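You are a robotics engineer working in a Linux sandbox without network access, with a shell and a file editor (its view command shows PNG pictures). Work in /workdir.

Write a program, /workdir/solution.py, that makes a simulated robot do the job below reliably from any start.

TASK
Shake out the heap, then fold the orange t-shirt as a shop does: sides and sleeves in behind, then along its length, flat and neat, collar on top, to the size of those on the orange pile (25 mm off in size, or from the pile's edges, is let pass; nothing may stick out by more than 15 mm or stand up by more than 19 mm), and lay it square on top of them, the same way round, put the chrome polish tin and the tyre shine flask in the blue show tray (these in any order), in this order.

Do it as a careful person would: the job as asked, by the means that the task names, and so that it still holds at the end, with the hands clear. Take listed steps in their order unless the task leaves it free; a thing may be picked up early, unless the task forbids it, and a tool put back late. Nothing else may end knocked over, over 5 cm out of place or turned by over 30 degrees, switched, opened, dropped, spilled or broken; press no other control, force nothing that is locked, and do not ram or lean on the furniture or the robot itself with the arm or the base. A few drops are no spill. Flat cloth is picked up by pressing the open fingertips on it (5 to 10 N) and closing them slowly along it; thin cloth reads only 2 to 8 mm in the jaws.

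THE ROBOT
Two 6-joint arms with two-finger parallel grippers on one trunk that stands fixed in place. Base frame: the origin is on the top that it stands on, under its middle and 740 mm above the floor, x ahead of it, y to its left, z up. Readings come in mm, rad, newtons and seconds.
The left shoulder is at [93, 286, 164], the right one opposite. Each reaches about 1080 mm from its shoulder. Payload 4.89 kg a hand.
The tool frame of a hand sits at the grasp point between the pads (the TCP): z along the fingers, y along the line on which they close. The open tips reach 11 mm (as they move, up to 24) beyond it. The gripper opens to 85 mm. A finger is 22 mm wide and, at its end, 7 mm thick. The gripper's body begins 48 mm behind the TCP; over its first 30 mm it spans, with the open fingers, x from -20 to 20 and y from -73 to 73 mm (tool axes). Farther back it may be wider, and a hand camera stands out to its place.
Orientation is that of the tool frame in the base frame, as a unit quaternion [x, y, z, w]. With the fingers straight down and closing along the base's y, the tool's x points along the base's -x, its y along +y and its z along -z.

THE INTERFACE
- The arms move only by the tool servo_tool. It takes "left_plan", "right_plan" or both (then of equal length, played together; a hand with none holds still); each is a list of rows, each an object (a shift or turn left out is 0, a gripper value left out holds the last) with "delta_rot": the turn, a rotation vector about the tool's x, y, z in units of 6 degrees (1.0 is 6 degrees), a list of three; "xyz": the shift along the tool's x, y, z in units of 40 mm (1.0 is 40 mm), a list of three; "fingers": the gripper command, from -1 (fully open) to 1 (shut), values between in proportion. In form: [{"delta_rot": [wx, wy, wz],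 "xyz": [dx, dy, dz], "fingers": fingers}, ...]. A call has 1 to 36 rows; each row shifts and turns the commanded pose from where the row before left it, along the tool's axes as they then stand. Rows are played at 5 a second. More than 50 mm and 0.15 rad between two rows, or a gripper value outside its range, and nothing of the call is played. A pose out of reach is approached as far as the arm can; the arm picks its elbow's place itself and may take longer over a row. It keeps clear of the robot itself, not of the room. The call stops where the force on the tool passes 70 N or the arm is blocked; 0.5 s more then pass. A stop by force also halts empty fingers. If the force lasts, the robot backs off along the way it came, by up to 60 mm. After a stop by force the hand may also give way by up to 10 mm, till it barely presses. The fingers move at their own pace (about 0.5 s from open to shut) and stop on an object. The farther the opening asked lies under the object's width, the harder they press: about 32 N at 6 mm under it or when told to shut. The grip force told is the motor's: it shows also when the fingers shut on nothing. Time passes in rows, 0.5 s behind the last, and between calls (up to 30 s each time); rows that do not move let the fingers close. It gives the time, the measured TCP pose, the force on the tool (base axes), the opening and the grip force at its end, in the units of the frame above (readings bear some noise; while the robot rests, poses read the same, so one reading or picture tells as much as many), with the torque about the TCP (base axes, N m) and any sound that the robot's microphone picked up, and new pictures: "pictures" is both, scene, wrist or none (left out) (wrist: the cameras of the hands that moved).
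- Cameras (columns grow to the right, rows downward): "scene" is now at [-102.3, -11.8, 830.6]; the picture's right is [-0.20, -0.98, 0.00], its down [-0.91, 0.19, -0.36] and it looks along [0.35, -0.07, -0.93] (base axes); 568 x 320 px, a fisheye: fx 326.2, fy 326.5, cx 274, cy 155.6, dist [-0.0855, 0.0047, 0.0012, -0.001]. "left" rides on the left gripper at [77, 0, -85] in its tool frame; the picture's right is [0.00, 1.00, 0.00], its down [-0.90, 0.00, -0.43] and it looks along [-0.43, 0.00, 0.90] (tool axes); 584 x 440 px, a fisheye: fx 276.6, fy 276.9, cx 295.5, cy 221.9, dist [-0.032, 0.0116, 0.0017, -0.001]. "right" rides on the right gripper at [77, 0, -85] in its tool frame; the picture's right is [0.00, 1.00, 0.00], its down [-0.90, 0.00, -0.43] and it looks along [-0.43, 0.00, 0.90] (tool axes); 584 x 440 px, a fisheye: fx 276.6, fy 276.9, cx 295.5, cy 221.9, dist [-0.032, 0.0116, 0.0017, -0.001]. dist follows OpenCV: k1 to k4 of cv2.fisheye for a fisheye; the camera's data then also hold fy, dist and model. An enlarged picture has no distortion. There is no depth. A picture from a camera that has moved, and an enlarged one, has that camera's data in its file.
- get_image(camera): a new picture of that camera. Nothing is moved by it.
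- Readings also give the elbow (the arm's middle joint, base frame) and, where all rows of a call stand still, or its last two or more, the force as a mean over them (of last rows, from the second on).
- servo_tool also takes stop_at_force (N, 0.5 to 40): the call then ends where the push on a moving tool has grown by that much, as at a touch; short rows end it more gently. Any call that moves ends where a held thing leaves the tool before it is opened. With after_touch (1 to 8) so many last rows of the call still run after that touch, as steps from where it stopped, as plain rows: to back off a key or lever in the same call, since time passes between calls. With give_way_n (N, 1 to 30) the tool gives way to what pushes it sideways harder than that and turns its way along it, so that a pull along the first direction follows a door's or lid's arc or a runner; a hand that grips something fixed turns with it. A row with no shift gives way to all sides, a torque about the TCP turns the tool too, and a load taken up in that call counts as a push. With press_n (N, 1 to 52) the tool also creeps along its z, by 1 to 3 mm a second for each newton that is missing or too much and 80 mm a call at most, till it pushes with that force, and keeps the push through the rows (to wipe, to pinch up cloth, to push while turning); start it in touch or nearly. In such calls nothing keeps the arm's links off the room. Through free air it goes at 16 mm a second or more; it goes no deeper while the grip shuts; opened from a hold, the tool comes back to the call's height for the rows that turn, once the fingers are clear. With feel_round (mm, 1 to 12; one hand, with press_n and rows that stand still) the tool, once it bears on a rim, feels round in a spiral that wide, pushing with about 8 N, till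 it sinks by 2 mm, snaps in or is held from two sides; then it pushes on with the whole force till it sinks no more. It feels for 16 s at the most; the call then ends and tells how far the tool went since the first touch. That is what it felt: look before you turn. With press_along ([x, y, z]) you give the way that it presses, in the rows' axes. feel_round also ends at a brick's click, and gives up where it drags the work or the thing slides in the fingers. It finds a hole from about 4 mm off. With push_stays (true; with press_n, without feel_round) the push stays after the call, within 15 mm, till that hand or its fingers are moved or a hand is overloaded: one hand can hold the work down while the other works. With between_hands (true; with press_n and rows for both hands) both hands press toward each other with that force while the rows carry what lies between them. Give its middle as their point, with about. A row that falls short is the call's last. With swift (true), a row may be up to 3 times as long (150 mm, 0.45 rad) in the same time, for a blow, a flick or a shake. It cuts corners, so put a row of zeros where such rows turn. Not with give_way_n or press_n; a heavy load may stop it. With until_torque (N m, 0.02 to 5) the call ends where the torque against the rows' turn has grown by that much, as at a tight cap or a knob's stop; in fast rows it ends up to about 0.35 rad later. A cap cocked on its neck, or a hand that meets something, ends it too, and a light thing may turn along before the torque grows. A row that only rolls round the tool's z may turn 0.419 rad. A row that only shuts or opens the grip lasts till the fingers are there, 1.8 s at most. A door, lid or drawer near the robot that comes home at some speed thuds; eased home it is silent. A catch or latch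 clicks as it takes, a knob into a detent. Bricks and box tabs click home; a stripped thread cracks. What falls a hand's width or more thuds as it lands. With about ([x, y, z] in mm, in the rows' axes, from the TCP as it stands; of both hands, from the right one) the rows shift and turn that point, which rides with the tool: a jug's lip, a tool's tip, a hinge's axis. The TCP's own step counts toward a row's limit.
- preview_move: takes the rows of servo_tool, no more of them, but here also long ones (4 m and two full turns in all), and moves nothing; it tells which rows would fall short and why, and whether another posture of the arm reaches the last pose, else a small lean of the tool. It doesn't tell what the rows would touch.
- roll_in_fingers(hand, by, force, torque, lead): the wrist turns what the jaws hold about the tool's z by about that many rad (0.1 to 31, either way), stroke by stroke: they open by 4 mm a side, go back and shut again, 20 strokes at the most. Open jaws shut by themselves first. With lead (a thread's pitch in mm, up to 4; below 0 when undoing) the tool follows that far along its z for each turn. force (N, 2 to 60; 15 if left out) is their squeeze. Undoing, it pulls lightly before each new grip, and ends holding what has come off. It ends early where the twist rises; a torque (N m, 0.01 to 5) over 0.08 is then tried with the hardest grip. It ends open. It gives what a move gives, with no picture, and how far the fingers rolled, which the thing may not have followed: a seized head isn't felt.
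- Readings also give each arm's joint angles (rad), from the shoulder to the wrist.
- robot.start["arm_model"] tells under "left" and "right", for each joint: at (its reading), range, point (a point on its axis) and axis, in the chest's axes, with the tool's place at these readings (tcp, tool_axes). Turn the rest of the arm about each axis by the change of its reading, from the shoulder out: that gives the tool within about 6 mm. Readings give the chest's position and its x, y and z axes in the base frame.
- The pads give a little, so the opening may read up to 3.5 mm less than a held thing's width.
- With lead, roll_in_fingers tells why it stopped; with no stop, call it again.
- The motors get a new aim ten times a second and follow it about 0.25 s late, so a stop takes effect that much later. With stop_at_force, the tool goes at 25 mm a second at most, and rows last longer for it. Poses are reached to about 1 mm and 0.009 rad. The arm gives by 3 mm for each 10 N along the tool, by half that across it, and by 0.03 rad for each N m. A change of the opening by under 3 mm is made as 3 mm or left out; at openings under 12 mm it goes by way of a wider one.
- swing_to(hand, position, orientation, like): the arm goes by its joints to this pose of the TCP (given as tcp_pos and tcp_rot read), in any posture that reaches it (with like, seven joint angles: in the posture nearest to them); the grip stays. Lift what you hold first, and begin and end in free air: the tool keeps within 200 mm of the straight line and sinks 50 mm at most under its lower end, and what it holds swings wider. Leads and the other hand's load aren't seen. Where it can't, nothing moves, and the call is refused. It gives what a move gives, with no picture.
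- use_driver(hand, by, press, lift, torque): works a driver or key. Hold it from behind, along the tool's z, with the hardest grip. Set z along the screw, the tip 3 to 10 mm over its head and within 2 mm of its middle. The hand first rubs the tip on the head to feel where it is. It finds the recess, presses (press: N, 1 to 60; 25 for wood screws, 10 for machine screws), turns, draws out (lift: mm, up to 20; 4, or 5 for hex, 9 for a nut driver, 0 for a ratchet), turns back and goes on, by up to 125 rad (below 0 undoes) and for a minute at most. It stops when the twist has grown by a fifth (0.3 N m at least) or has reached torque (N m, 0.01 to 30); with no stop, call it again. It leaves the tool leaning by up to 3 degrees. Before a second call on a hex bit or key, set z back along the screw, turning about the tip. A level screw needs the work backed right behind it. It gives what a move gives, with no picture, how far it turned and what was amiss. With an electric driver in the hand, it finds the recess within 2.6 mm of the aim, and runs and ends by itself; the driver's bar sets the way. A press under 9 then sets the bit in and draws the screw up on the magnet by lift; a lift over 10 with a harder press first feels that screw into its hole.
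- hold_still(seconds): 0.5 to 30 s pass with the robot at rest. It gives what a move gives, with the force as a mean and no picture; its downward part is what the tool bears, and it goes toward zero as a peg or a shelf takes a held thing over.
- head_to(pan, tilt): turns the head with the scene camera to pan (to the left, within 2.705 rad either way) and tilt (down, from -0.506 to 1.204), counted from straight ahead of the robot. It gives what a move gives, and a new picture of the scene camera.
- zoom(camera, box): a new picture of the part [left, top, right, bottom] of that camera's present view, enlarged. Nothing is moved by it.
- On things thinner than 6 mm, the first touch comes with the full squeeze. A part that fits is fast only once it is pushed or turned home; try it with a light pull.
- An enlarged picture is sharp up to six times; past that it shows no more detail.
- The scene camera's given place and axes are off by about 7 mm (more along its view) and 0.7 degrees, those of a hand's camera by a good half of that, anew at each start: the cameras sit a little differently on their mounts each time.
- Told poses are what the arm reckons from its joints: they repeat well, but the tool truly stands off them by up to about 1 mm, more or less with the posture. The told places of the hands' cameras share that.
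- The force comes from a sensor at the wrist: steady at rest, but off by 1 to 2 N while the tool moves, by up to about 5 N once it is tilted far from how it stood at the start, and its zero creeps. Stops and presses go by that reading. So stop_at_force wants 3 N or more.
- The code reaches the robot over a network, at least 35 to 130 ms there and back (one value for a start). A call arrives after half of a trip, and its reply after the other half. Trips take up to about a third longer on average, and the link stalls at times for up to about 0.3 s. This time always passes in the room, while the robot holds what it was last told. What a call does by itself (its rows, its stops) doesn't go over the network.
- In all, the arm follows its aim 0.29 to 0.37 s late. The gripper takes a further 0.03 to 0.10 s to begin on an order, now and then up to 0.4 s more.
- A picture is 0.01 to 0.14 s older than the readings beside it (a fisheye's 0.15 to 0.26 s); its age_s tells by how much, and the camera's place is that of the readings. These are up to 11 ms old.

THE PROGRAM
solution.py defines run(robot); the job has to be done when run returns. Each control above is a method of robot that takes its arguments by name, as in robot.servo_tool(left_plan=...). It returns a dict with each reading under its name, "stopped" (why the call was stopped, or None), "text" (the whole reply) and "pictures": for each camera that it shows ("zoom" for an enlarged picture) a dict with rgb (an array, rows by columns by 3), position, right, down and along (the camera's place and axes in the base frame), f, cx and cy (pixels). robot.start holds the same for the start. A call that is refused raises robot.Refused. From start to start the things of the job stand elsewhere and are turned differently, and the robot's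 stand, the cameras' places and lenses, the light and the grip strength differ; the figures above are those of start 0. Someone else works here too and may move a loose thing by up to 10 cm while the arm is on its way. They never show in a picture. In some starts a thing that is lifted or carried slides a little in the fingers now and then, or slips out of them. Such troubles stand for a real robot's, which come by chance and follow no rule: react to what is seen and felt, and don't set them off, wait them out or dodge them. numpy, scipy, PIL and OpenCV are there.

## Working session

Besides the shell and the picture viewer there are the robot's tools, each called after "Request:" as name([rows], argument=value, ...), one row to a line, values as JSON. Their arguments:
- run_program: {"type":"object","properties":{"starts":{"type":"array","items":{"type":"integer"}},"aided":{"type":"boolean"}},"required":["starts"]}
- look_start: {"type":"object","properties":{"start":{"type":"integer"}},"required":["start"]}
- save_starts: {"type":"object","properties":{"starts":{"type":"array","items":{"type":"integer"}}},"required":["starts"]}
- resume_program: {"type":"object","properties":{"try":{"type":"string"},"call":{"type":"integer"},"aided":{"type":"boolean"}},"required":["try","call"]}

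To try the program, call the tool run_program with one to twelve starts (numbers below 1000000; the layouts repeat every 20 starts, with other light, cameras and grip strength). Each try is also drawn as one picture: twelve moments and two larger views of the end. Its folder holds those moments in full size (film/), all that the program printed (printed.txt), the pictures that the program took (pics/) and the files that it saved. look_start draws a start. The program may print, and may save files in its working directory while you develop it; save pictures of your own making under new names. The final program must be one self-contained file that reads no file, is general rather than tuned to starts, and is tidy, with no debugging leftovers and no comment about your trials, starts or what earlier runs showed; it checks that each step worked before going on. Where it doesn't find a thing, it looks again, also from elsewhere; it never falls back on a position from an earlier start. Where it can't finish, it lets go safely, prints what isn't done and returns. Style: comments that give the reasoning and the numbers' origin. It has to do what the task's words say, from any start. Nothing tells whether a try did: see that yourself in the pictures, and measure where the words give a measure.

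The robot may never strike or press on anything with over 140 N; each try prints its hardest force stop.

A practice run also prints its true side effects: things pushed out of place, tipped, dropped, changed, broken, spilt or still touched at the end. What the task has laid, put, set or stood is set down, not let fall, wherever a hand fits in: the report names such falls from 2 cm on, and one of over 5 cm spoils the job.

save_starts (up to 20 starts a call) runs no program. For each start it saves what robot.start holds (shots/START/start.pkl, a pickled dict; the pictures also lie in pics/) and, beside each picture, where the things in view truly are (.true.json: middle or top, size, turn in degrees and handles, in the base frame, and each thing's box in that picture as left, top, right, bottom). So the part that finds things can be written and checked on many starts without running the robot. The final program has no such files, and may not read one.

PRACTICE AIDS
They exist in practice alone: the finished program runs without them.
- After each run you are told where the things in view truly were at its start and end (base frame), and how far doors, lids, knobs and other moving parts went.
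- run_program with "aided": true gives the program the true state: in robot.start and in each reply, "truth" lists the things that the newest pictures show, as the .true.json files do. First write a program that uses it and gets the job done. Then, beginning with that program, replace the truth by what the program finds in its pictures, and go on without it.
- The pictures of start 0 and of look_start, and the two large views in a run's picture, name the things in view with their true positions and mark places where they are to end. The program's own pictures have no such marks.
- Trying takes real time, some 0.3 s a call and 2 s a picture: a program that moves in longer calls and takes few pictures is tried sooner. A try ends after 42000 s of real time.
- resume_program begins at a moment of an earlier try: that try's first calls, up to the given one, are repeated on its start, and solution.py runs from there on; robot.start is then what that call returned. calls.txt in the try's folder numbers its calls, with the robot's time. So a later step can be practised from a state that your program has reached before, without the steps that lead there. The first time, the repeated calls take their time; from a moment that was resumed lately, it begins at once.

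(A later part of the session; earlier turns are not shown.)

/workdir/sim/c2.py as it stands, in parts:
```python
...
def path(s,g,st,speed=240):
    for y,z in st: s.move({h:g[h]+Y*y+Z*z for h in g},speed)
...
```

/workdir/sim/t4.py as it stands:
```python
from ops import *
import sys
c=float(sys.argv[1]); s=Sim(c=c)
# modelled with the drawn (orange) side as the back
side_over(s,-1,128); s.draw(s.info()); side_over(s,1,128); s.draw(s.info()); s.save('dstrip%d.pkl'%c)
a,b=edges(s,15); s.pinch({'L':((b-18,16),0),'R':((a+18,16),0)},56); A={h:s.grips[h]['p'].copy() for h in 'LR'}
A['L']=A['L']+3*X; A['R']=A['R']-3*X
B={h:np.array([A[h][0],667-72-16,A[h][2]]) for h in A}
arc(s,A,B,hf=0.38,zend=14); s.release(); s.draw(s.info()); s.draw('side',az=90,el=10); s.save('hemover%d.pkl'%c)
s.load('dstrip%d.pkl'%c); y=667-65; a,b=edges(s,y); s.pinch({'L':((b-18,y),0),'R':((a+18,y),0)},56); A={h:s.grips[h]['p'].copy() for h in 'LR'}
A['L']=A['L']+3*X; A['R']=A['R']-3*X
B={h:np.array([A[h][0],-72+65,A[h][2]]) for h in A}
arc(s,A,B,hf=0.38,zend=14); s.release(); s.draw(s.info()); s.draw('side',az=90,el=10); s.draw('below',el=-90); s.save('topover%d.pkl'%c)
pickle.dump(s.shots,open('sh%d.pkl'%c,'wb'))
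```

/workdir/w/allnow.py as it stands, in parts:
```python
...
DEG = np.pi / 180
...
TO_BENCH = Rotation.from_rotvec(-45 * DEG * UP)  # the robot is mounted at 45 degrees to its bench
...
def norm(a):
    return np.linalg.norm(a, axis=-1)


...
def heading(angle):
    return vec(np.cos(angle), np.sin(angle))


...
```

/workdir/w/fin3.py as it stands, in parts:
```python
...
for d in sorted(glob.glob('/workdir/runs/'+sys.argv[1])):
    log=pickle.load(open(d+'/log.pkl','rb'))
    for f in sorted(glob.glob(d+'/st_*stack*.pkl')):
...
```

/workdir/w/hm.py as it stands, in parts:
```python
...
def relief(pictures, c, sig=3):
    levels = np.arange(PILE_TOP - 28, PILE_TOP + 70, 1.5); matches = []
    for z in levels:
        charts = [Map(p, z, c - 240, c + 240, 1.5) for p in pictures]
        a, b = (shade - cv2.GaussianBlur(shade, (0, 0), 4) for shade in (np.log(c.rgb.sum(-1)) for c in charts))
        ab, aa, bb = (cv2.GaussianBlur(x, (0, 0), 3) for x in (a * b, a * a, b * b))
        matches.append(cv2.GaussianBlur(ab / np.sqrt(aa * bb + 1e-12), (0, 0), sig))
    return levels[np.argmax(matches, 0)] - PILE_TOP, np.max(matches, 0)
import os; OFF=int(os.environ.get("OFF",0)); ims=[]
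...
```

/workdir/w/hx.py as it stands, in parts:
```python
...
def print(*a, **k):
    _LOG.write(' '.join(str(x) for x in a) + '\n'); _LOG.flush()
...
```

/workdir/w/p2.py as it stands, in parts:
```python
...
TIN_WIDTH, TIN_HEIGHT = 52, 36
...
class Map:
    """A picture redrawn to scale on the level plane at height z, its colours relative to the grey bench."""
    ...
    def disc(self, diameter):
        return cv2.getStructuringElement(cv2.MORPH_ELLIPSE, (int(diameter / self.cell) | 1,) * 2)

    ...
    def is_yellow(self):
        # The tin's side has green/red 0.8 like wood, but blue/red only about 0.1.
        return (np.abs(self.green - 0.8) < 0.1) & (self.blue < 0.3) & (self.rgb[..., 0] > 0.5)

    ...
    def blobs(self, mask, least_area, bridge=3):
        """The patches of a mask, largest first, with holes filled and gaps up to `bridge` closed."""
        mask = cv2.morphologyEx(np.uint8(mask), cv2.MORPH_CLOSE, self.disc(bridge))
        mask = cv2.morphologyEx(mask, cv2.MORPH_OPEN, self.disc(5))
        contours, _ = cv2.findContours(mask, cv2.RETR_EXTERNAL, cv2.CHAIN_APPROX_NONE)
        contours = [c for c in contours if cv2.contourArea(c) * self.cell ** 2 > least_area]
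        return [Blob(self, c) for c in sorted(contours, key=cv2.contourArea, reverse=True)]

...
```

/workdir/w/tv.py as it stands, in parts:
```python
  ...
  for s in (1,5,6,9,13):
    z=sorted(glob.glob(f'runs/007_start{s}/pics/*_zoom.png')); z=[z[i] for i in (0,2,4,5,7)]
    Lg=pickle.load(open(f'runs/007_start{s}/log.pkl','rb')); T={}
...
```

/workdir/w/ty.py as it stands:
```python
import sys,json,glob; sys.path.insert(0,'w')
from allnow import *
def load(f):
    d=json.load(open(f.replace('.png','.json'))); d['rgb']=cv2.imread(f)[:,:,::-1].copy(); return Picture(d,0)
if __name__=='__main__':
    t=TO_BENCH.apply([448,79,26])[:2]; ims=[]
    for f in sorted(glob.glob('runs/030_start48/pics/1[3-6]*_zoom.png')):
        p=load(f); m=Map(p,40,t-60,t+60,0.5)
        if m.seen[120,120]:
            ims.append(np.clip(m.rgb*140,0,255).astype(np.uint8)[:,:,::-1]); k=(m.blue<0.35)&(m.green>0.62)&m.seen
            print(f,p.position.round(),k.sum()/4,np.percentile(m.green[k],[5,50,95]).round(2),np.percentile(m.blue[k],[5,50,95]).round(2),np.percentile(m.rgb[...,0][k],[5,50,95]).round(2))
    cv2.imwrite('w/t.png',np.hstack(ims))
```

Request:
run_program(starts=[40,41,42,43,44,45,47,48], aided=true)

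```text
start 40: the program ran to its end; ended at 246 s after 164 calls; force stops 0; side effects: none; picture: runs/031_start40/film.png
truly, at the start (base frame, mm): orange t-shirt middle [519.0, 262.0, 44.0], its own corners (two of the hem, then the upper outer ends) [[447.0, 323.0, 4.0], [540.0, 268.0, 2.0], [374.0, 230.0, 12.0], [513.0, 353.0, 1.0]], the middle of its top edge [574.0, 162.0, 5.0], 12% lying open; chrome polish tin middle [289.0, -126.0, 28.0], turned -173.0 degrees; meet tray top [196.0, 72.0, 4.0], turned 42.0 degrees; tyre shine flask middle [300.0, -215.0, 62.0], turned -173.0 degrees; polish board middle [295.0, -170.0, 5.0], turned -173.0 degrees
truly, at the end (base frame, mm): orange t-shirt middle [519.0, 262.0, 44.0], its own corners (two of the hem, then the upper outer ends) [[447.0, 323.0, 4.0], [540.0, 268.0, 2.0], [374.0, 230.0, 12.0], [513.0, 353.0, 1.0]], the middle of its top edge [574.0, 162.0, 5.0], 12% lying open; chrome polish tin middle [476.0, 74.0, 18.0], turned -161.0 degrees; meet tray top [196.0, 72.0, 4.0], turned 42.0 degrees; tyre shine flask middle [170.0, 101.0, 56.0], turned -138.0 degrees; polish board middle [295.0, -170.0, 5.0], turned -173.0 degrees
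stand_up stand_up stand_up the tin is nowhere in view

start 41: the program ran to its end; ended at 324 s after 205 calls; force stops 0; side effects: none; picture: runs/031_start41/film.png
truly, at the start (base frame, mm): orange t-shirt middle [590.0, 262.0, 44.0], its own corners (two of the hem, then the upper outer ends) [[518.0, 323.0, 4.0], [611.0, 268.0, 2.0], [444.0, 230.0, 12.0], [583.0, 353.0, 1.0]], the middle of its top edge [645.0, 162.0, 5.0], 12% lying open; chrome polish tin middle [396.0, -99.0, 28.0], turned -179.0 degrees; meet tray top [226.0, 59.0, 4.0], turned 45.0 degrees; tyre shine flask middle [397.0, -189.0, 62.0], turned -179.0 degrees; folded orange t-shirt middle [649.0, 654.0, 29.0], turned 59.0 degrees; folded orange t-shirt middle [656.0, 656.0, 10.0], turned 56.0 degrees; polish board middle [396.0, -144.0, 5.0], turned -179.0 degrees; white washing tub middle [964.0, 452.0, 40.0], turned 45.0 degrees
truly, at the end (base frame, mm): orange t-shirt middle [590.0, 262.0, 44.0], its own corners (two of the hem, then the upper outer ends) [[518.0, 323.0, 4.0], [611.0, 268.0, 2.0], [444.0, 230.0, 12.0], [583.0, 353.0, 1.0]], the middle of its top edge [645.0, 162.0, 5.0], 12% lying open; chrome polish tin middle [526.0, 41.0, 18.0], turned -177.0 degrees; meet tray top [226.0, 59.0, 4.0], turned 45.0 degrees; tyre shine flask middle [200.0, 86.0, 56.0], turned -135.0 degrees; polish board middle [397.0, -144.0, 5.0], turned -179.0 degrees
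stand_up stand_up stand_up stand_up stand_up stand_up the tin is nowhere in view

start 42: the program ran to its end; ended at 205 s after 139 calls; force stops 0; side effects: none; picture: runs/031_start42/film.png
truly, at the start (base frame, mm): orange t-shirt middle [590.0, 262.0, 44.0], its own corners (two of the hem, then the upper outer ends) [[518.0, 323.0, 4.0], [611.0, 268.0, 2.0], [444.0, 230.0, 12.0], [583.0, 353.0, 1.0]], the middle of its top edge [645.0, 162.0, 5.0], 12% lying open; chrome polish tin middle [373.0, -91.0, 28.0], turned -140.0 degrees; meet tray top [221.0, 37.0, 4.0], turned 14.0 degrees; tyre shine flask middle [431.0, -160.0, 62.0], turned -140.0 degrees; polish board middle [402.0, -125.0, 5.0], turned -140.0 degrees; folded orange t-shirt middle [649.0, 627.0, 29.0], turned 35.0 degrees; folded orange t-shirt middle [657.0, 626.0, 10.0], turned 32.0 degrees
truly, at the end (base frame, mm): orange t-shirt middle [590.0, 262.0, 44.0], its own corners (two of the hem, then the upper outer ends) [[518.0, 323.0, 4.0], [611.0, 268.0, 2.0], [444.0, 230.0, 12.0], [583.0, 353.0, 1.0]], the middle of its top edge [645.0, 162.0, 5.0], 12% lying open; chrome polish tin middle [514.0, 55.0, 18.0], turned -101.0 degrees; meet tray top [221.0, 37.0, 4.0], turned 14.0 degrees; tyre shine flask middle [213.0, 75.0, 56.0], turned -165.0 degrees; polish board middle [402.0, -125.0, 5.0], turned -140.0 degrees
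stand_up stand_up the tin is nowhere in view

start 43: the program ran to its end; ended at 577 s after 362 calls; force stops 0; side effects: meet tin was dropped, not set down; chrome polish tin was let fall 5 cm into its place; picture: runs/031_start43/film.png
truly, at the start (base frame, mm): orange t-shirt middle [519.0, 333.0, 44.0], its own corners (two of the hem, then the upper outer ends) [[447.0, 393.0, 4.0], [540.0, 338.0, 2.0], [374.0, 301.0, 12.0], [513.0, 424.0, 1.0]], the middle of its top edge [574.0, 233.0, 5.0], 12% lying open; chrome polish tin middle [368.0, 18.0, 28.0], turned 176.0 degrees; meet tray top [174.0, 84.0, 4.0], turned 45.0 degrees; tyre shine flask middle [362.0, -72.0, 62.0], turned 176.0 degrees; polish board middle [365.0, -27.0, 5.0], turned 176.0 degrees; folded orange t-shirt middle [616.0, 715.0, 29.0], turned 44.0 degrees; folded orange t-shirt middle [624.0, 715.0, 10.0], turned 41.0 degrees
truly, at the end (base frame, mm): orange t-shirt middle [519.0, 333.0, 44.0], its own corners (two of the hem, then the upper outer ends) [[447.0, 393.0, 4.0], [540.0, 338.0, 2.0], [374.0, 301.0, 12.0], [513.0, 424.0, 1.0]], the middle of its top edge [574.0, 233.0, 5.0], 12% lying open; chrome polish tin middle [160.0, 68.0, 22.0], turned -131.0 degrees; meet tray top [174.0, 85.0, 4.0], turned 45.0 degrees; tyre shine flask middle [148.0, 114.0, 56.0], turned -142.0 degrees
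stand_up stand_up stand_up stand_up stand_up stand_up stand_up stand_up stand_up stand_up stand_up stand_up stand_up stand_up stand_up stand_up stand_up stand_up stand_up stand_up stand_up stand_up stand_up stand_up they would not stay standing in the tray

start 44: the program ran to its end; ended at 185 s after 134 calls; force stops 0; side effects: none; picture: runs/031_start44/film.png
truly, at the start (base frame, mm): orange t-shirt middle [590.0, 262.0, 44.0], its own corners (two of the hem, then the upper outer ends) [[518.0, 323.0, 4.0], [611.0, 268.0, 2.0], [444.0, 230.0, 12.0], [583.0, 353.0, 1.0]], the middle of its top edge [645.0, 162.0, 5.0], 12% lying open; chrome polish tin middle [372.0, -215.0, 28.0], turned 3.0 degrees; meet tray top [223.0, 66.0, 4.0], turned 29.0 degrees; tyre shine flask middle [367.0, -125.0, 62.0], turned 3.0 degrees; polish board middle [369.0, -170.0, 5.0], turned 3.0 degrees; folded orange t-shirt middle [679.0, 692.0, 29.0], turned 43.0 degrees; folded orange t-shirt middle [687.0, 692.0, 10.0], turned 40.0 degrees; white washing tub middle [959.0, 442.0, 40.0], turned 45.0 degrees
truly, at the end (base frame, mm): orange t-shirt middle [590.0, 262.0, 44.0], its own corners (two of the hem, then the upper outer ends) [[518.0, 323.0, 4.0], [611.0, 268.0, 2.0], [444.0, 230.0, 12.0], [583.0, 353.0, 1.0]], the middle of its top edge [645.0, 162.0, 5.0], 12% lying open; chrome polish tin middle [240.0, 34.0, 22.0], turned 2.0 degrees; meet tray top [223.0, 66.0, 4.0], turned 29.0 degrees; tyre shine flask middle [204.0, 101.0, 56.0], turned 28.0 degrees; polish board middle [369.0, -170.0, 5.0], turned 3.0 degrees
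stand_up

start 45: the program ran to its end; ended at 617 s after 387 calls; force stops 0; side effects: chrome polish tin was let fall 4 cm into its place; picture: runs/031_start45/film.png
truly, at the start (base frame, mm): orange t-shirt middle [590.0, 262.0, 44.0], its own corners (two of the hem, then the upper outer ends) [[518.0, 323.0, 4.0], [611.0, 268.0, 2.0], [444.0, 230.0, 12.0], [583.0, 353.0, 1.0]], the middle of its top edge [645.0, 162.0, 5.0], 12% lying open; chrome polish tin middle [451.0, -154.0, 28.0], turned 103.0 degrees; meet tray top [237.0, 10.0, 4.0], turned 59.0 degrees; tyre shine flask middle [363.0, -175.0, 62.0], turned 103.0 degrees; polish board middle [407.0, -164.0, 5.0], turned 103.0 degrees
truly, at the end (base frame, mm): orange t-shirt middle [590.0, 262.0, 44.0], its own corners (two of the hem, then the upper outer ends) [[518.0, 323.0, 4.0], [611.0, 268.0, 2.0], [444.0, 230.0, 12.0], [583.0, 353.0, 1.0]], the middle of its top edge [645.0, 162.0, 5.0], 12% lying open; chrome polish tin middle [233.0, -2.0, 22.0], turned 24.0 degrees; meet tray top [237.0, 12.0, 4.0], turned 59.0 degrees; tyre shine flask middle [206.0, 33.0, 56.0], turned 59.0 degrees; polish board middle [407.0, -164.0, 5.0], turned 104.0 degrees
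stand_up stand_up stand_up stand_up stand_up stand_up stand_up stand_up stand_up stand_up stand_up stand_up stand_up stand_up stand_up stand_up stand_up stand_up stand_up they would not stay standing in the tray

start 47: the program ran to its end; ended at 307 s after 194 calls; force stops 0; side effects: none; picture: runs/031_start47/film.png
truly, at the start (base frame, mm): orange t-shirt middle [590.0, 262.0, 44.0], its own corners (two of the hem, then the upper outer ends) [[518.0, 323.0, 4.0], [611.0, 268.0, 2.0], [444.0, 230.0, 12.0], [583.0, 353.0, 1.0]], the middle of its top edge [645.0, 162.0, 5.0], 12% lying open; chrome polish tin middle [394.0, -140.0, 28.0], turned -66.0 degrees; meet tray top [228.0, 49.0, 4.0], turned 27.0 degrees; tyre shine flask middle [476.0, -103.0, 62.0], turned -66.0 degrees; polish board middle [435.0, -121.0, 5.0], turned -66.0 degrees
truly, at the end (base frame, mm): orange t-shirt middle [590.0, 262.0, 44.0], its own corners (two of the hem, then the upper outer ends) [[518.0, 323.0, 4.0], [611.0, 268.0, 2.0], [444.0, 230.0, 12.0], [583.0, 353.0, 1.0]], the middle of its top edge [645.0, 162.0, 5.0], 12% lying open; chrome polish tin middle [545.0, 64.0, 18.0], turned -54.0 degrees; meet tray top [228.0, 50.0, 4.0], turned 27.0 degrees; tyre shine flask middle [211.0, 80.0, 56.0], turned -153.0 degrees; polish board middle [435.0, -121.0, 5.0], turned -66.0 degrees
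stand_up stand_up stand_up stand_up stand_up the tin is nowhere in view

start 48: the program ran to its end; ended at 188 s after 140 calls; force stops 0; side effects: none; picture: runs/031_start48/film.png
truly, at the start (base frame, mm): orange t-shirt middle [590.0, 262.0, 44.0], its own corners (two of the hem, then the upper outer ends) [[518.0, 323.0, 4.0], [611.0, 268.0, 2.0], [444.0, 230.0, 12.0], [583.0, 353.0, 1.0]], the middle of its top edge [645.0, 162.0, 5.0], 12% lying open; chrome polish tin middle [383.0, -77.0, 28.0], turned -162.0 degrees; meet tray top [257.0, 59.0, 4.0], turned 40.0 degrees; tyre shine flask middle [410.0, -162.0, 62.0], turned -162.0 degrees; polish board middle [397.0, -119.0, 5.0], turned -162.0 degrees
truly, at the end (base frame, mm): orange t-shirt middle [590.0, 262.0, 44.0], its own corners (two of the hem, then the upper outer ends) [[518.0, 323.0, 4.0], [611.0, 268.0, 2.0], [444.0, 230.0, 12.0], [583.0, 353.0, 1.0]], the middle of its top edge [645.0, 162.0, 5.0], 12% lying open; chrome polish tin middle [522.0, 78.0, 18.0], turned 46.0 degrees; meet tray top [257.0, 59.0, 4.0], turned 40.0 degrees; tyre shine flask middle [231.0, 90.0, 56.0], turned -142.0 degrees; polish board middle [397.0, -120.0, 5.0], turned -162.0 degrees
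stand_up stand_up the tin is nowhere in view
```

```bash
cd /workdir && for s in 40 41 47; do echo "--- $s"; grep -E "== (stand|put_in)|left the|Looking" runs/031_start$s/log.txt | cut -c1-80 | tail -n +2; done; grep TIN runs/031_start4[235]/log.txt | cut -c1-330; for s in 43 45; do echo "--- $s"; sed -n '/== stand_up/,$p' runs/031_start$s/log.txt | head -8 | cut -c1-150; done; python3 - <<'EOF'
import cv2,glob,numpy as np,re
rows=[]
for s in (40,41,42,47,48,43,45):
    L=open(f'runs/031_start{s}/log.txt').read().split('\n'); fs=sorted(glob.glob(f'runs/031_start{s}/f_*.png')); k=-1; picks=[]; nxt=False
    for l in L:
        if 'found tin' in l:
            k+=1
            if nxt: last=k; nxt=False
        if '== stand_up' in l: picks.append(k); nxt=True
    picks=(picks[:6] if s not in(43,45) else picks[:2])+[last]
    ims=[]
    for k in picks:
        im=cv2.imread(fs[k]); h=im.shape[0]; im=cv2.resize(im,(600,600))[60:300,180:420]; ims.append(cv2.resize(im,(170,170)))
    rows.append(np.hstack(ims+[0*ims[0]]*(7-len(ims))))
cv2.imwrite('w/t.png',np.vstack(rows))
EOF
```

```text
--- 40
== stand_up (Box([182.  -90.8] 0.0deg 52x36), (52), 36) min 2.0
== stand_up (Box([ 388.2 -270.6] 0.0deg 52x36), (52), 36) min 2.5
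== stand_up (Box([ 388.2 -273. ] 0.0deg 52x36), (52), 36) min 3.3
--- 41
== stand_up (Box([ 191.  -274.2] 0.0deg 52x36), (52), 36) min 2.0
== stand_up (Box([ 184.1 -269.4] 0.0deg 52x36), (52), 36) min 2.4
== stand_up (Box([ 401.5 -325.9] 0.0deg 52x36), (52), 36) min 2.9
== stand_up (Box([ 372.  -259.9] 0.0deg 52x36), (52), 36) min 3.3
== stand_up (Box([ 401.7 -323.1] 0.0deg 52x36), (52), 36) min 3.8
== stand_up (Box([ 401.4 -330.6] 0.0deg 52x36), (52), 36) min 4.3
--- 47
== stand_up (Box([ 124.4 -300.8] 0.0deg 52x36), (52), 36) min 2.0
== stand_up (Box([ 441.1 -324.9] 0.0deg 52x36), (52), 36) min 2.5
 94 servo_tool  7 wall   1.6 t=145.9 | R [ 441.7 -324.7   44. ] y-89 l44 w47.2 g
== stand_up (Box([ 444.3 -264.4] 0.0deg 52x36), (52), 36) min 3.4
== stand_up (Box([ 441.6 -324.1] 0.0deg 52x36), (52), 36) min 4.1
== stand_up (Box([ 430.3 -329.8] 0.0deg 52x36), (52), 36) min 4.8
runs/031_start42/log.txt:TIN {'name': 'chrome polish tin', 'centre': [254.0, -92.0, 26.0], 'size': [52.0, 52.0, 36.0], 'yaw': -164.0, 'tilt': 88, 'foot_top_z': [-10.0, 62.0]}
runs/031_start42/log.txt:TIN {'name': 'chrome polish tin', 'centre': [514.0, 55.0, 18.0], 'size': [52.0, 52.0, 36.0], 'yaw': -101.0, 'tilt': 0, 'foot_top_z': [0.0, 36.0]}
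runs/031_start43/log.txt:TIN {'name': 'chrome polish tin', 'centre': [160.0, 68.0, 22.0], 'size': [52.0, 52.0, 36.0], 'yaw': -131.0, 'tilt': 180, 'foot_top_z': [4.0, 40.0]}
runs/031_start43/log.txt:TIN {'name': 'chrome polish tin', 'centre': [160.0, 68.0, 22.0], 'size': [52.0, 52.0, 36.0], 'yaw': -131.0, 'tilt': 180, 'foot_top_z': [4.0, 40.0]}
runs/031_start45/log.txt:TIN {'name': 'chrome polish tin', 'centre': [224.0, 8.0, 22.0], 'size': [52.0, 52.0, 36.0], 'yaw': 27.0, 'tilt': 180, 'foot_top_z': [4.0, 40.0]}
runs/031_start45/log.txt:TIN {'name': 'chrome polish tin', 'centre': [233.0, -2.0, 22.0], 'size': [52.0, 52.0, 36.0], 'yaw': 24.0, 'tilt': 180, 'foot_top_z': [4.0, 40.0]}
--- 43
== stand_up (Box([161.6 -65.7] 0.0deg 52x36), (52), 36) min 2.0
 75 servo_tool 18 wall   3.4 t=105.9 | R [161.5 -75.  123.5] y-89 l0 w85.0 g0 F[ 0.4 -0.   0.4] 
 76 servo_tool  6 wall   4.6 t=110.7 | R [162.5 -74.6  29.7] y-90 l0 w85.0 g0 F[ 0.8 -0.4  1.6] stopped in row 6 (right hand): the force on the tool c
 77 servo_tool  3 wall   2.7 t=113.0 | R [161.3 -74.3  29.6] y-90 l0 w85.0 g0 F[ 0.9 -1.1  2.2] 
  -> stand_up [161.3 -74.3]
== locate (tray, g, [183.2 -65.2], 260) min 2.2
 78 servo_tool 10 wall   3.0 t=115.8 | R [236.7 -10.  259.6] y45 l0 w85.0 g0 F[-0.  -0.1 -0.2] 
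 79 hold_still  0 wall   0.9 t=116.9 
--- 45
== stand_up (Box([150.2 -32.6] 13.6deg 32x60), (44, 30), 85) min 2.1
 80 servo_tool 16 wall   3.2 t=106.2 | R [155.5 -53.3 122.7] y-76 l0 w85.0 g0 F[-0.5 -0.4  0.5] 
 81 servo_tool  6 wall   4.7 t=111.2 | R [155.7 -52.8  16. ] y-76 l0 w85.0 g0 F[ 0.3 -0.3  0.9] 
 82 servo_tool  5 wall   1.9 t=113.0 | R [154.2 -53.1  17.1] y-76 l0 w44.1 g27 F[ 0.2 -0.6 -1.4] 
 83 servo_tool 15 wall   5.3 t=116.8 | R [ 401.5 -338.2   77.2] y-89 l0 w44.1 g26 F[-0.3  0.4 -1. ] 
 84 servo_tool 10 wall   4.6 t=120.3 | R [ 402.3 -337.9   13.8] y-89 l0 w44.1 g27 F[ 0.1 -0.8  2.1] stopped in row 10 (right hand): the force on the t
 85 servo_tool  3 wall   1.9 t=121.7 | R [ 402.2 -338.    11.6] y-89 l0 w64.2 g0 F[ 0.1 -0.1  0.8] 
  -> stand_up [ 402.2 -338. ]
```

View /workdir/w/t.png

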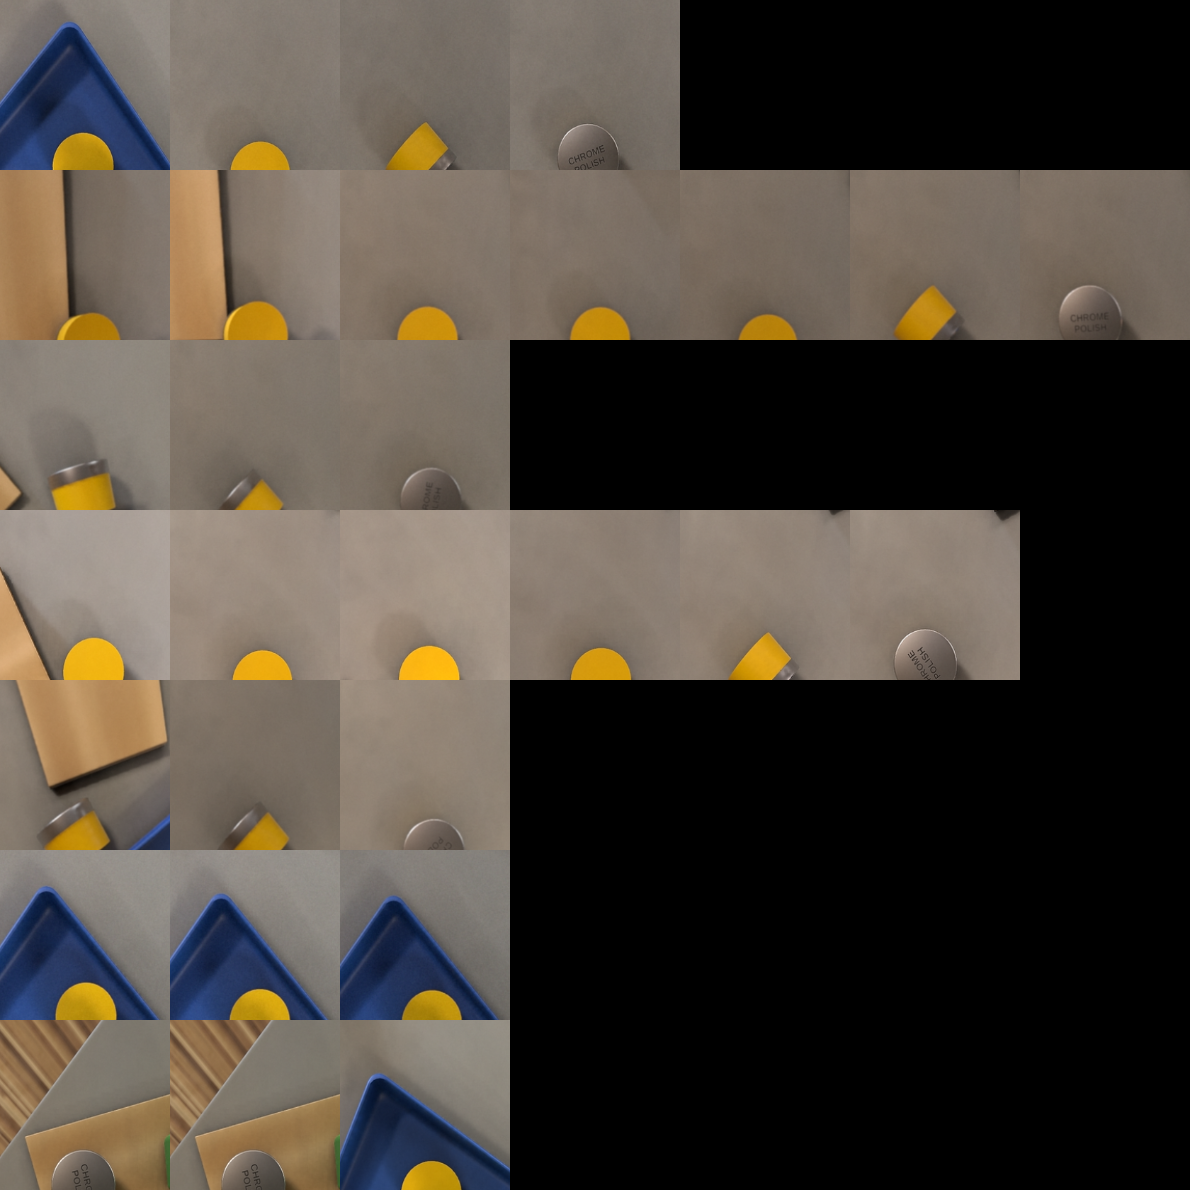

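```bash
cd /workdir && cat > /tmp/t2.py <<'EOF'
import sys,pickle,os; sys.path.insert(0,'w')
from ty import *
data=[]
for d in sorted(glob.glob('runs/029_*')+glob.glob('runs/03[01]_*')):
    log=pickle.load(open(d+'/log.pkl','rb')); zs=[o for n,name,_,o in log if name=='zoom']; fs=sorted(glob.glob(d+'/pics/*_zoom.png'))
    if len(zs)!=len(fs): print(d,len(zs),len(fs)); continue
    seen=set()
    for o,f in zip(zs,fs):
        j=json.load(open(f.replace('.png','.json'))); z=j['position'][2]
        if not(z<280 or 400<z<440): continue
        t=next((t for t in o.get('truth') or [] if t['name']=='chrome polish tin'),None)
        key=(tuple(np.round(np.array(j['position'])/15)),t and tuple(np.round(np.array(t['centre'])/10)))
        if key in seen: continue
        seen.add(key); data.append((f,t))
pickle.dump(data,open('/tmp/tin.pkl','wb')); print(len(data))
EOF
python3 /tmp/t2.py; cat > /tmp/t3.py <<'EOF'
import sys,pickle,os; sys.path.insert(0,'w')
from ty import *
data=pickle.load(open('/tmp/tin.pkl','rb'))
def score(chart,thr):
    shade = cv2.GaussianBlur(np.log(np.float32(chart.rgb)), (0, 0), 1)
    slope_v, slope_u = np.gradient(shade, axis=(0, 1))
    rim = []
    for d in heading(np.arange(0, 360, 10) * DEG).T:
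        d=np.float32(d)
        outward, sideways = (np.maximum.reduce(cv2.split(np.abs(slope_u * a + slope_v * b))) for a, b in (d, (-d[1],d[0])))
        edge = cv2.dilate(np.clip((outward - sideways) / thr, 0, 1), chart.disc(3))
        rim.append(np.roll(edge, -np.round(TIN_WIDTH / 2 * d[::-1]).astype(int), (0, 1)))
    return cv2.GaussianBlur(np.mean(rim, 0), (0, 0), 1)
R_={}
for f,t in data:
    p=load(f); c=p.position[:2]; m=Map(p,41,c-250,c+250,1)
    if m.blobs(m.is_yellow(),600): continue
    grey=cv2.blur(np.float32((np.abs(m.green-1)<0.2)&(np.abs(m.blue-1)<0.35)&m.seen),(30,30))
    tp=t and TO_BENCH.apply(t['centre'])[:2]
    for thr in (0.03,0.015):
        s=score(m,thr); far=np.ones(s.shape,bool) if t is None else norm(m.places-tp)>15
        r=R_.setdefault(thr,dict(tp=[],fp=[],fpg=[],g=[]))
        if t and not t.get('tilt') and norm(tp-c)<70: r['tp'].append((s[~far].max(),t['centre'][2],p.position[2],norm(tp-c))); r['g'].append(grey[~far][np.argmax(s[~far])])
        r['fp'].append(s[far].max()); r['fpg'].append((s*(grey>0.8))[far].max())
for thr,r in R_.items():
    a=np.array(r['tp']); print(thr,len(a),'grey',np.sort(r['g'])[:5])
    for z in (18,22,28):
        for hi in (0,1):
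            k=(abs(a[:,1]-z)<2)&((a[:,2]>300)==hi); print('  z',z,hi,k.sum(),np.sort(a[k,0])[:7].round(2))
    print('  fp',np.sort(r['fp'])[-8:].round(2),'with grey',np.sort(r['fpg'])[-8:].round(2))
EOF
time python3 /tmp/t3.py
```

```text
360
0.03 107 grey [0.97 1.   1.   1.   1.  ]
  z 18 0 16 [0.85 0.86 0.86 0.87 0.87 0.87 0.87]
  z 18 1 4 [0.85 0.88 0.89 0.93]
  z 22 0 20 [0.98 0.98 0.99 0.99 1.   1.   1.  ]
  z 22 1 0 []
  z 28 0 67 [0.95 0.97 0.97 0.98 0.98 0.98 0.98]
  z 28 1 0 []
  fp [0.95 0.95 0.95 0.96 0.97 0.97 0.98 0.98] with grey [0.81 0.82 0.83 0.85 0.85 0.85 0.87 0.87]
0.015 107 grey [0.96 1.   1.   1.   1.  ]
  z 18 0 16 [0.95 0.95 0.95 0.95 0.96 0.96 0.96]
  z 18 1 4 [0.95 0.95 0.96 0.98]
  z 22 0 20 [0.99 0.99 1.   1.   1.   1.   1.  ]
  z 22 1 0 []
  z 28 0 67 [0.98 0.99 0.99 0.99 0.99 0.99 0.99]
  z 28 1 0 []
  fp [0.98 0.98 0.98 0.99 0.99 0.99 0.99 1.  ] with grey [0.9  0.9  0.9  0.9  0.9  0.9  0.9  0.92]
real	2m8.666s
user	2m5.335s
sys	0m4.116s
```

```bash
cd /workdir && python3 - <<'EOF'
s=open('/tmp/t3.py').read()
s=s.replace("def score(chart,thr):\n","def score(chart,P):\n    thr,sig,k=P\n").replace("(0, 0), 1)\n    slope_v","(0, 0), sig)\n    slope_v").replace("(outward - sideways)","(outward - k*sideways)").replace("for thr in (0.03,0.015)","for thr in ((0.015,1,1),(0.012,1,2),(0.008,1.5,2),(0.005,1.5,3))")
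s=s.replace("norm(m.places-tp)>15","norm(m.places-tp)>50").replace("c-250,c+250,1)","c-130,c+130,1)")
open('/tmp/t4.py','w').write(s)
EOF
time python3 /tmp/t4.py
```

```text
(0.015, 1, 1) 107 grey [0.96 1.   1.   1.   1.  ]
  z 18 0 16 [0.95 0.95 0.95 0.95 0.96 0.96 0.96]
  z 18 1 4 [0.95 0.95 0.96 0.98]
  z 22 0 20 [0.99 0.99 1.   1.   1.   1.   1.  ]
  z 22 1 0 []
  z 28 0 67 [0.98 0.99 0.99 0.99 0.99 0.99 0.99]
  z 28 1 0 []
  fp [0.97 0.98 0.98 0.98 0.98 0.98 0.98 0.99] with grey [0.85 0.86 0.86 0.87 0.87 0.87 0.92 0.93]
(0.012, 1, 2) 107 grey [0.98 1.   1.   1.   1.  ]
  z 18 0 16 [0.84 0.86 0.87 0.87 0.87 0.87 0.88]
  z 18 1 4 [0.81 0.87 0.87 0.93]
  z 22 0 20 [0.96 0.97 0.98 0.98 0.99 0.99 0.99]
  z 22 1 0 []
  z 28 0 67 [0.84 0.95 0.96 0.96 0.96 0.96 0.97]
  z 28 1 0 []
  fp [0.82 0.82 0.83 0.84 0.84 0.84 0.84 0.87] with grey [0.65 0.66 0.66 0.67 0.67 0.74 0.76 0.78]
(0.008, 1.5, 2) 107 grey [0.97555554 1.         1.         1.         1.        ]
  z 18 0 16 [0.82 0.84 0.84 0.84 0.85 0.85 0.85]
  z 18 1 4 [0.83 0.86 0.87 0.91]
  z 22 0 20 [0.98 0.99 0.99 0.99 0.99 0.99 0.99]
  z 22 1 0 []
  z 28 0 67 [0.83 0.92 0.94 0.96 0.96 0.96 0.96]
  z 28 1 0 []
  fp [0.83 0.84 0.84 0.85 0.85 0.86 0.88 0.91] with grey [0.68 0.69 0.69 0.69 0.71 0.75 0.78 0.79]
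(0.005, 1.5, 3) 107 grey [0.8877778 1.        1.        1.        1.       ]
  z 18 0 16 [0.75 0.76 0.76 0.77 0.77 0.78 0.78]
  z 18 1 4 [0.73 0.76 0.77 0.83]
  z 22 0 20 [0.95 0.97 0.97 0.98 0.98 0.98 0.98]
  z 22 1 0 []
  z 28 0 67 [0.74 0.85 0.88 0.89 0.89 0.89 0.89]
  z 28 1 0 []
  fp [0.72 0.72 0.72 0.72 0.73 0.75 0.76 0.77] with grey [0.57 0.58 0.59 0.59 0.59 0.6  0.65 0.65]
real	1m8.376s
user	1m8.267s
sys	0m0.311s
```

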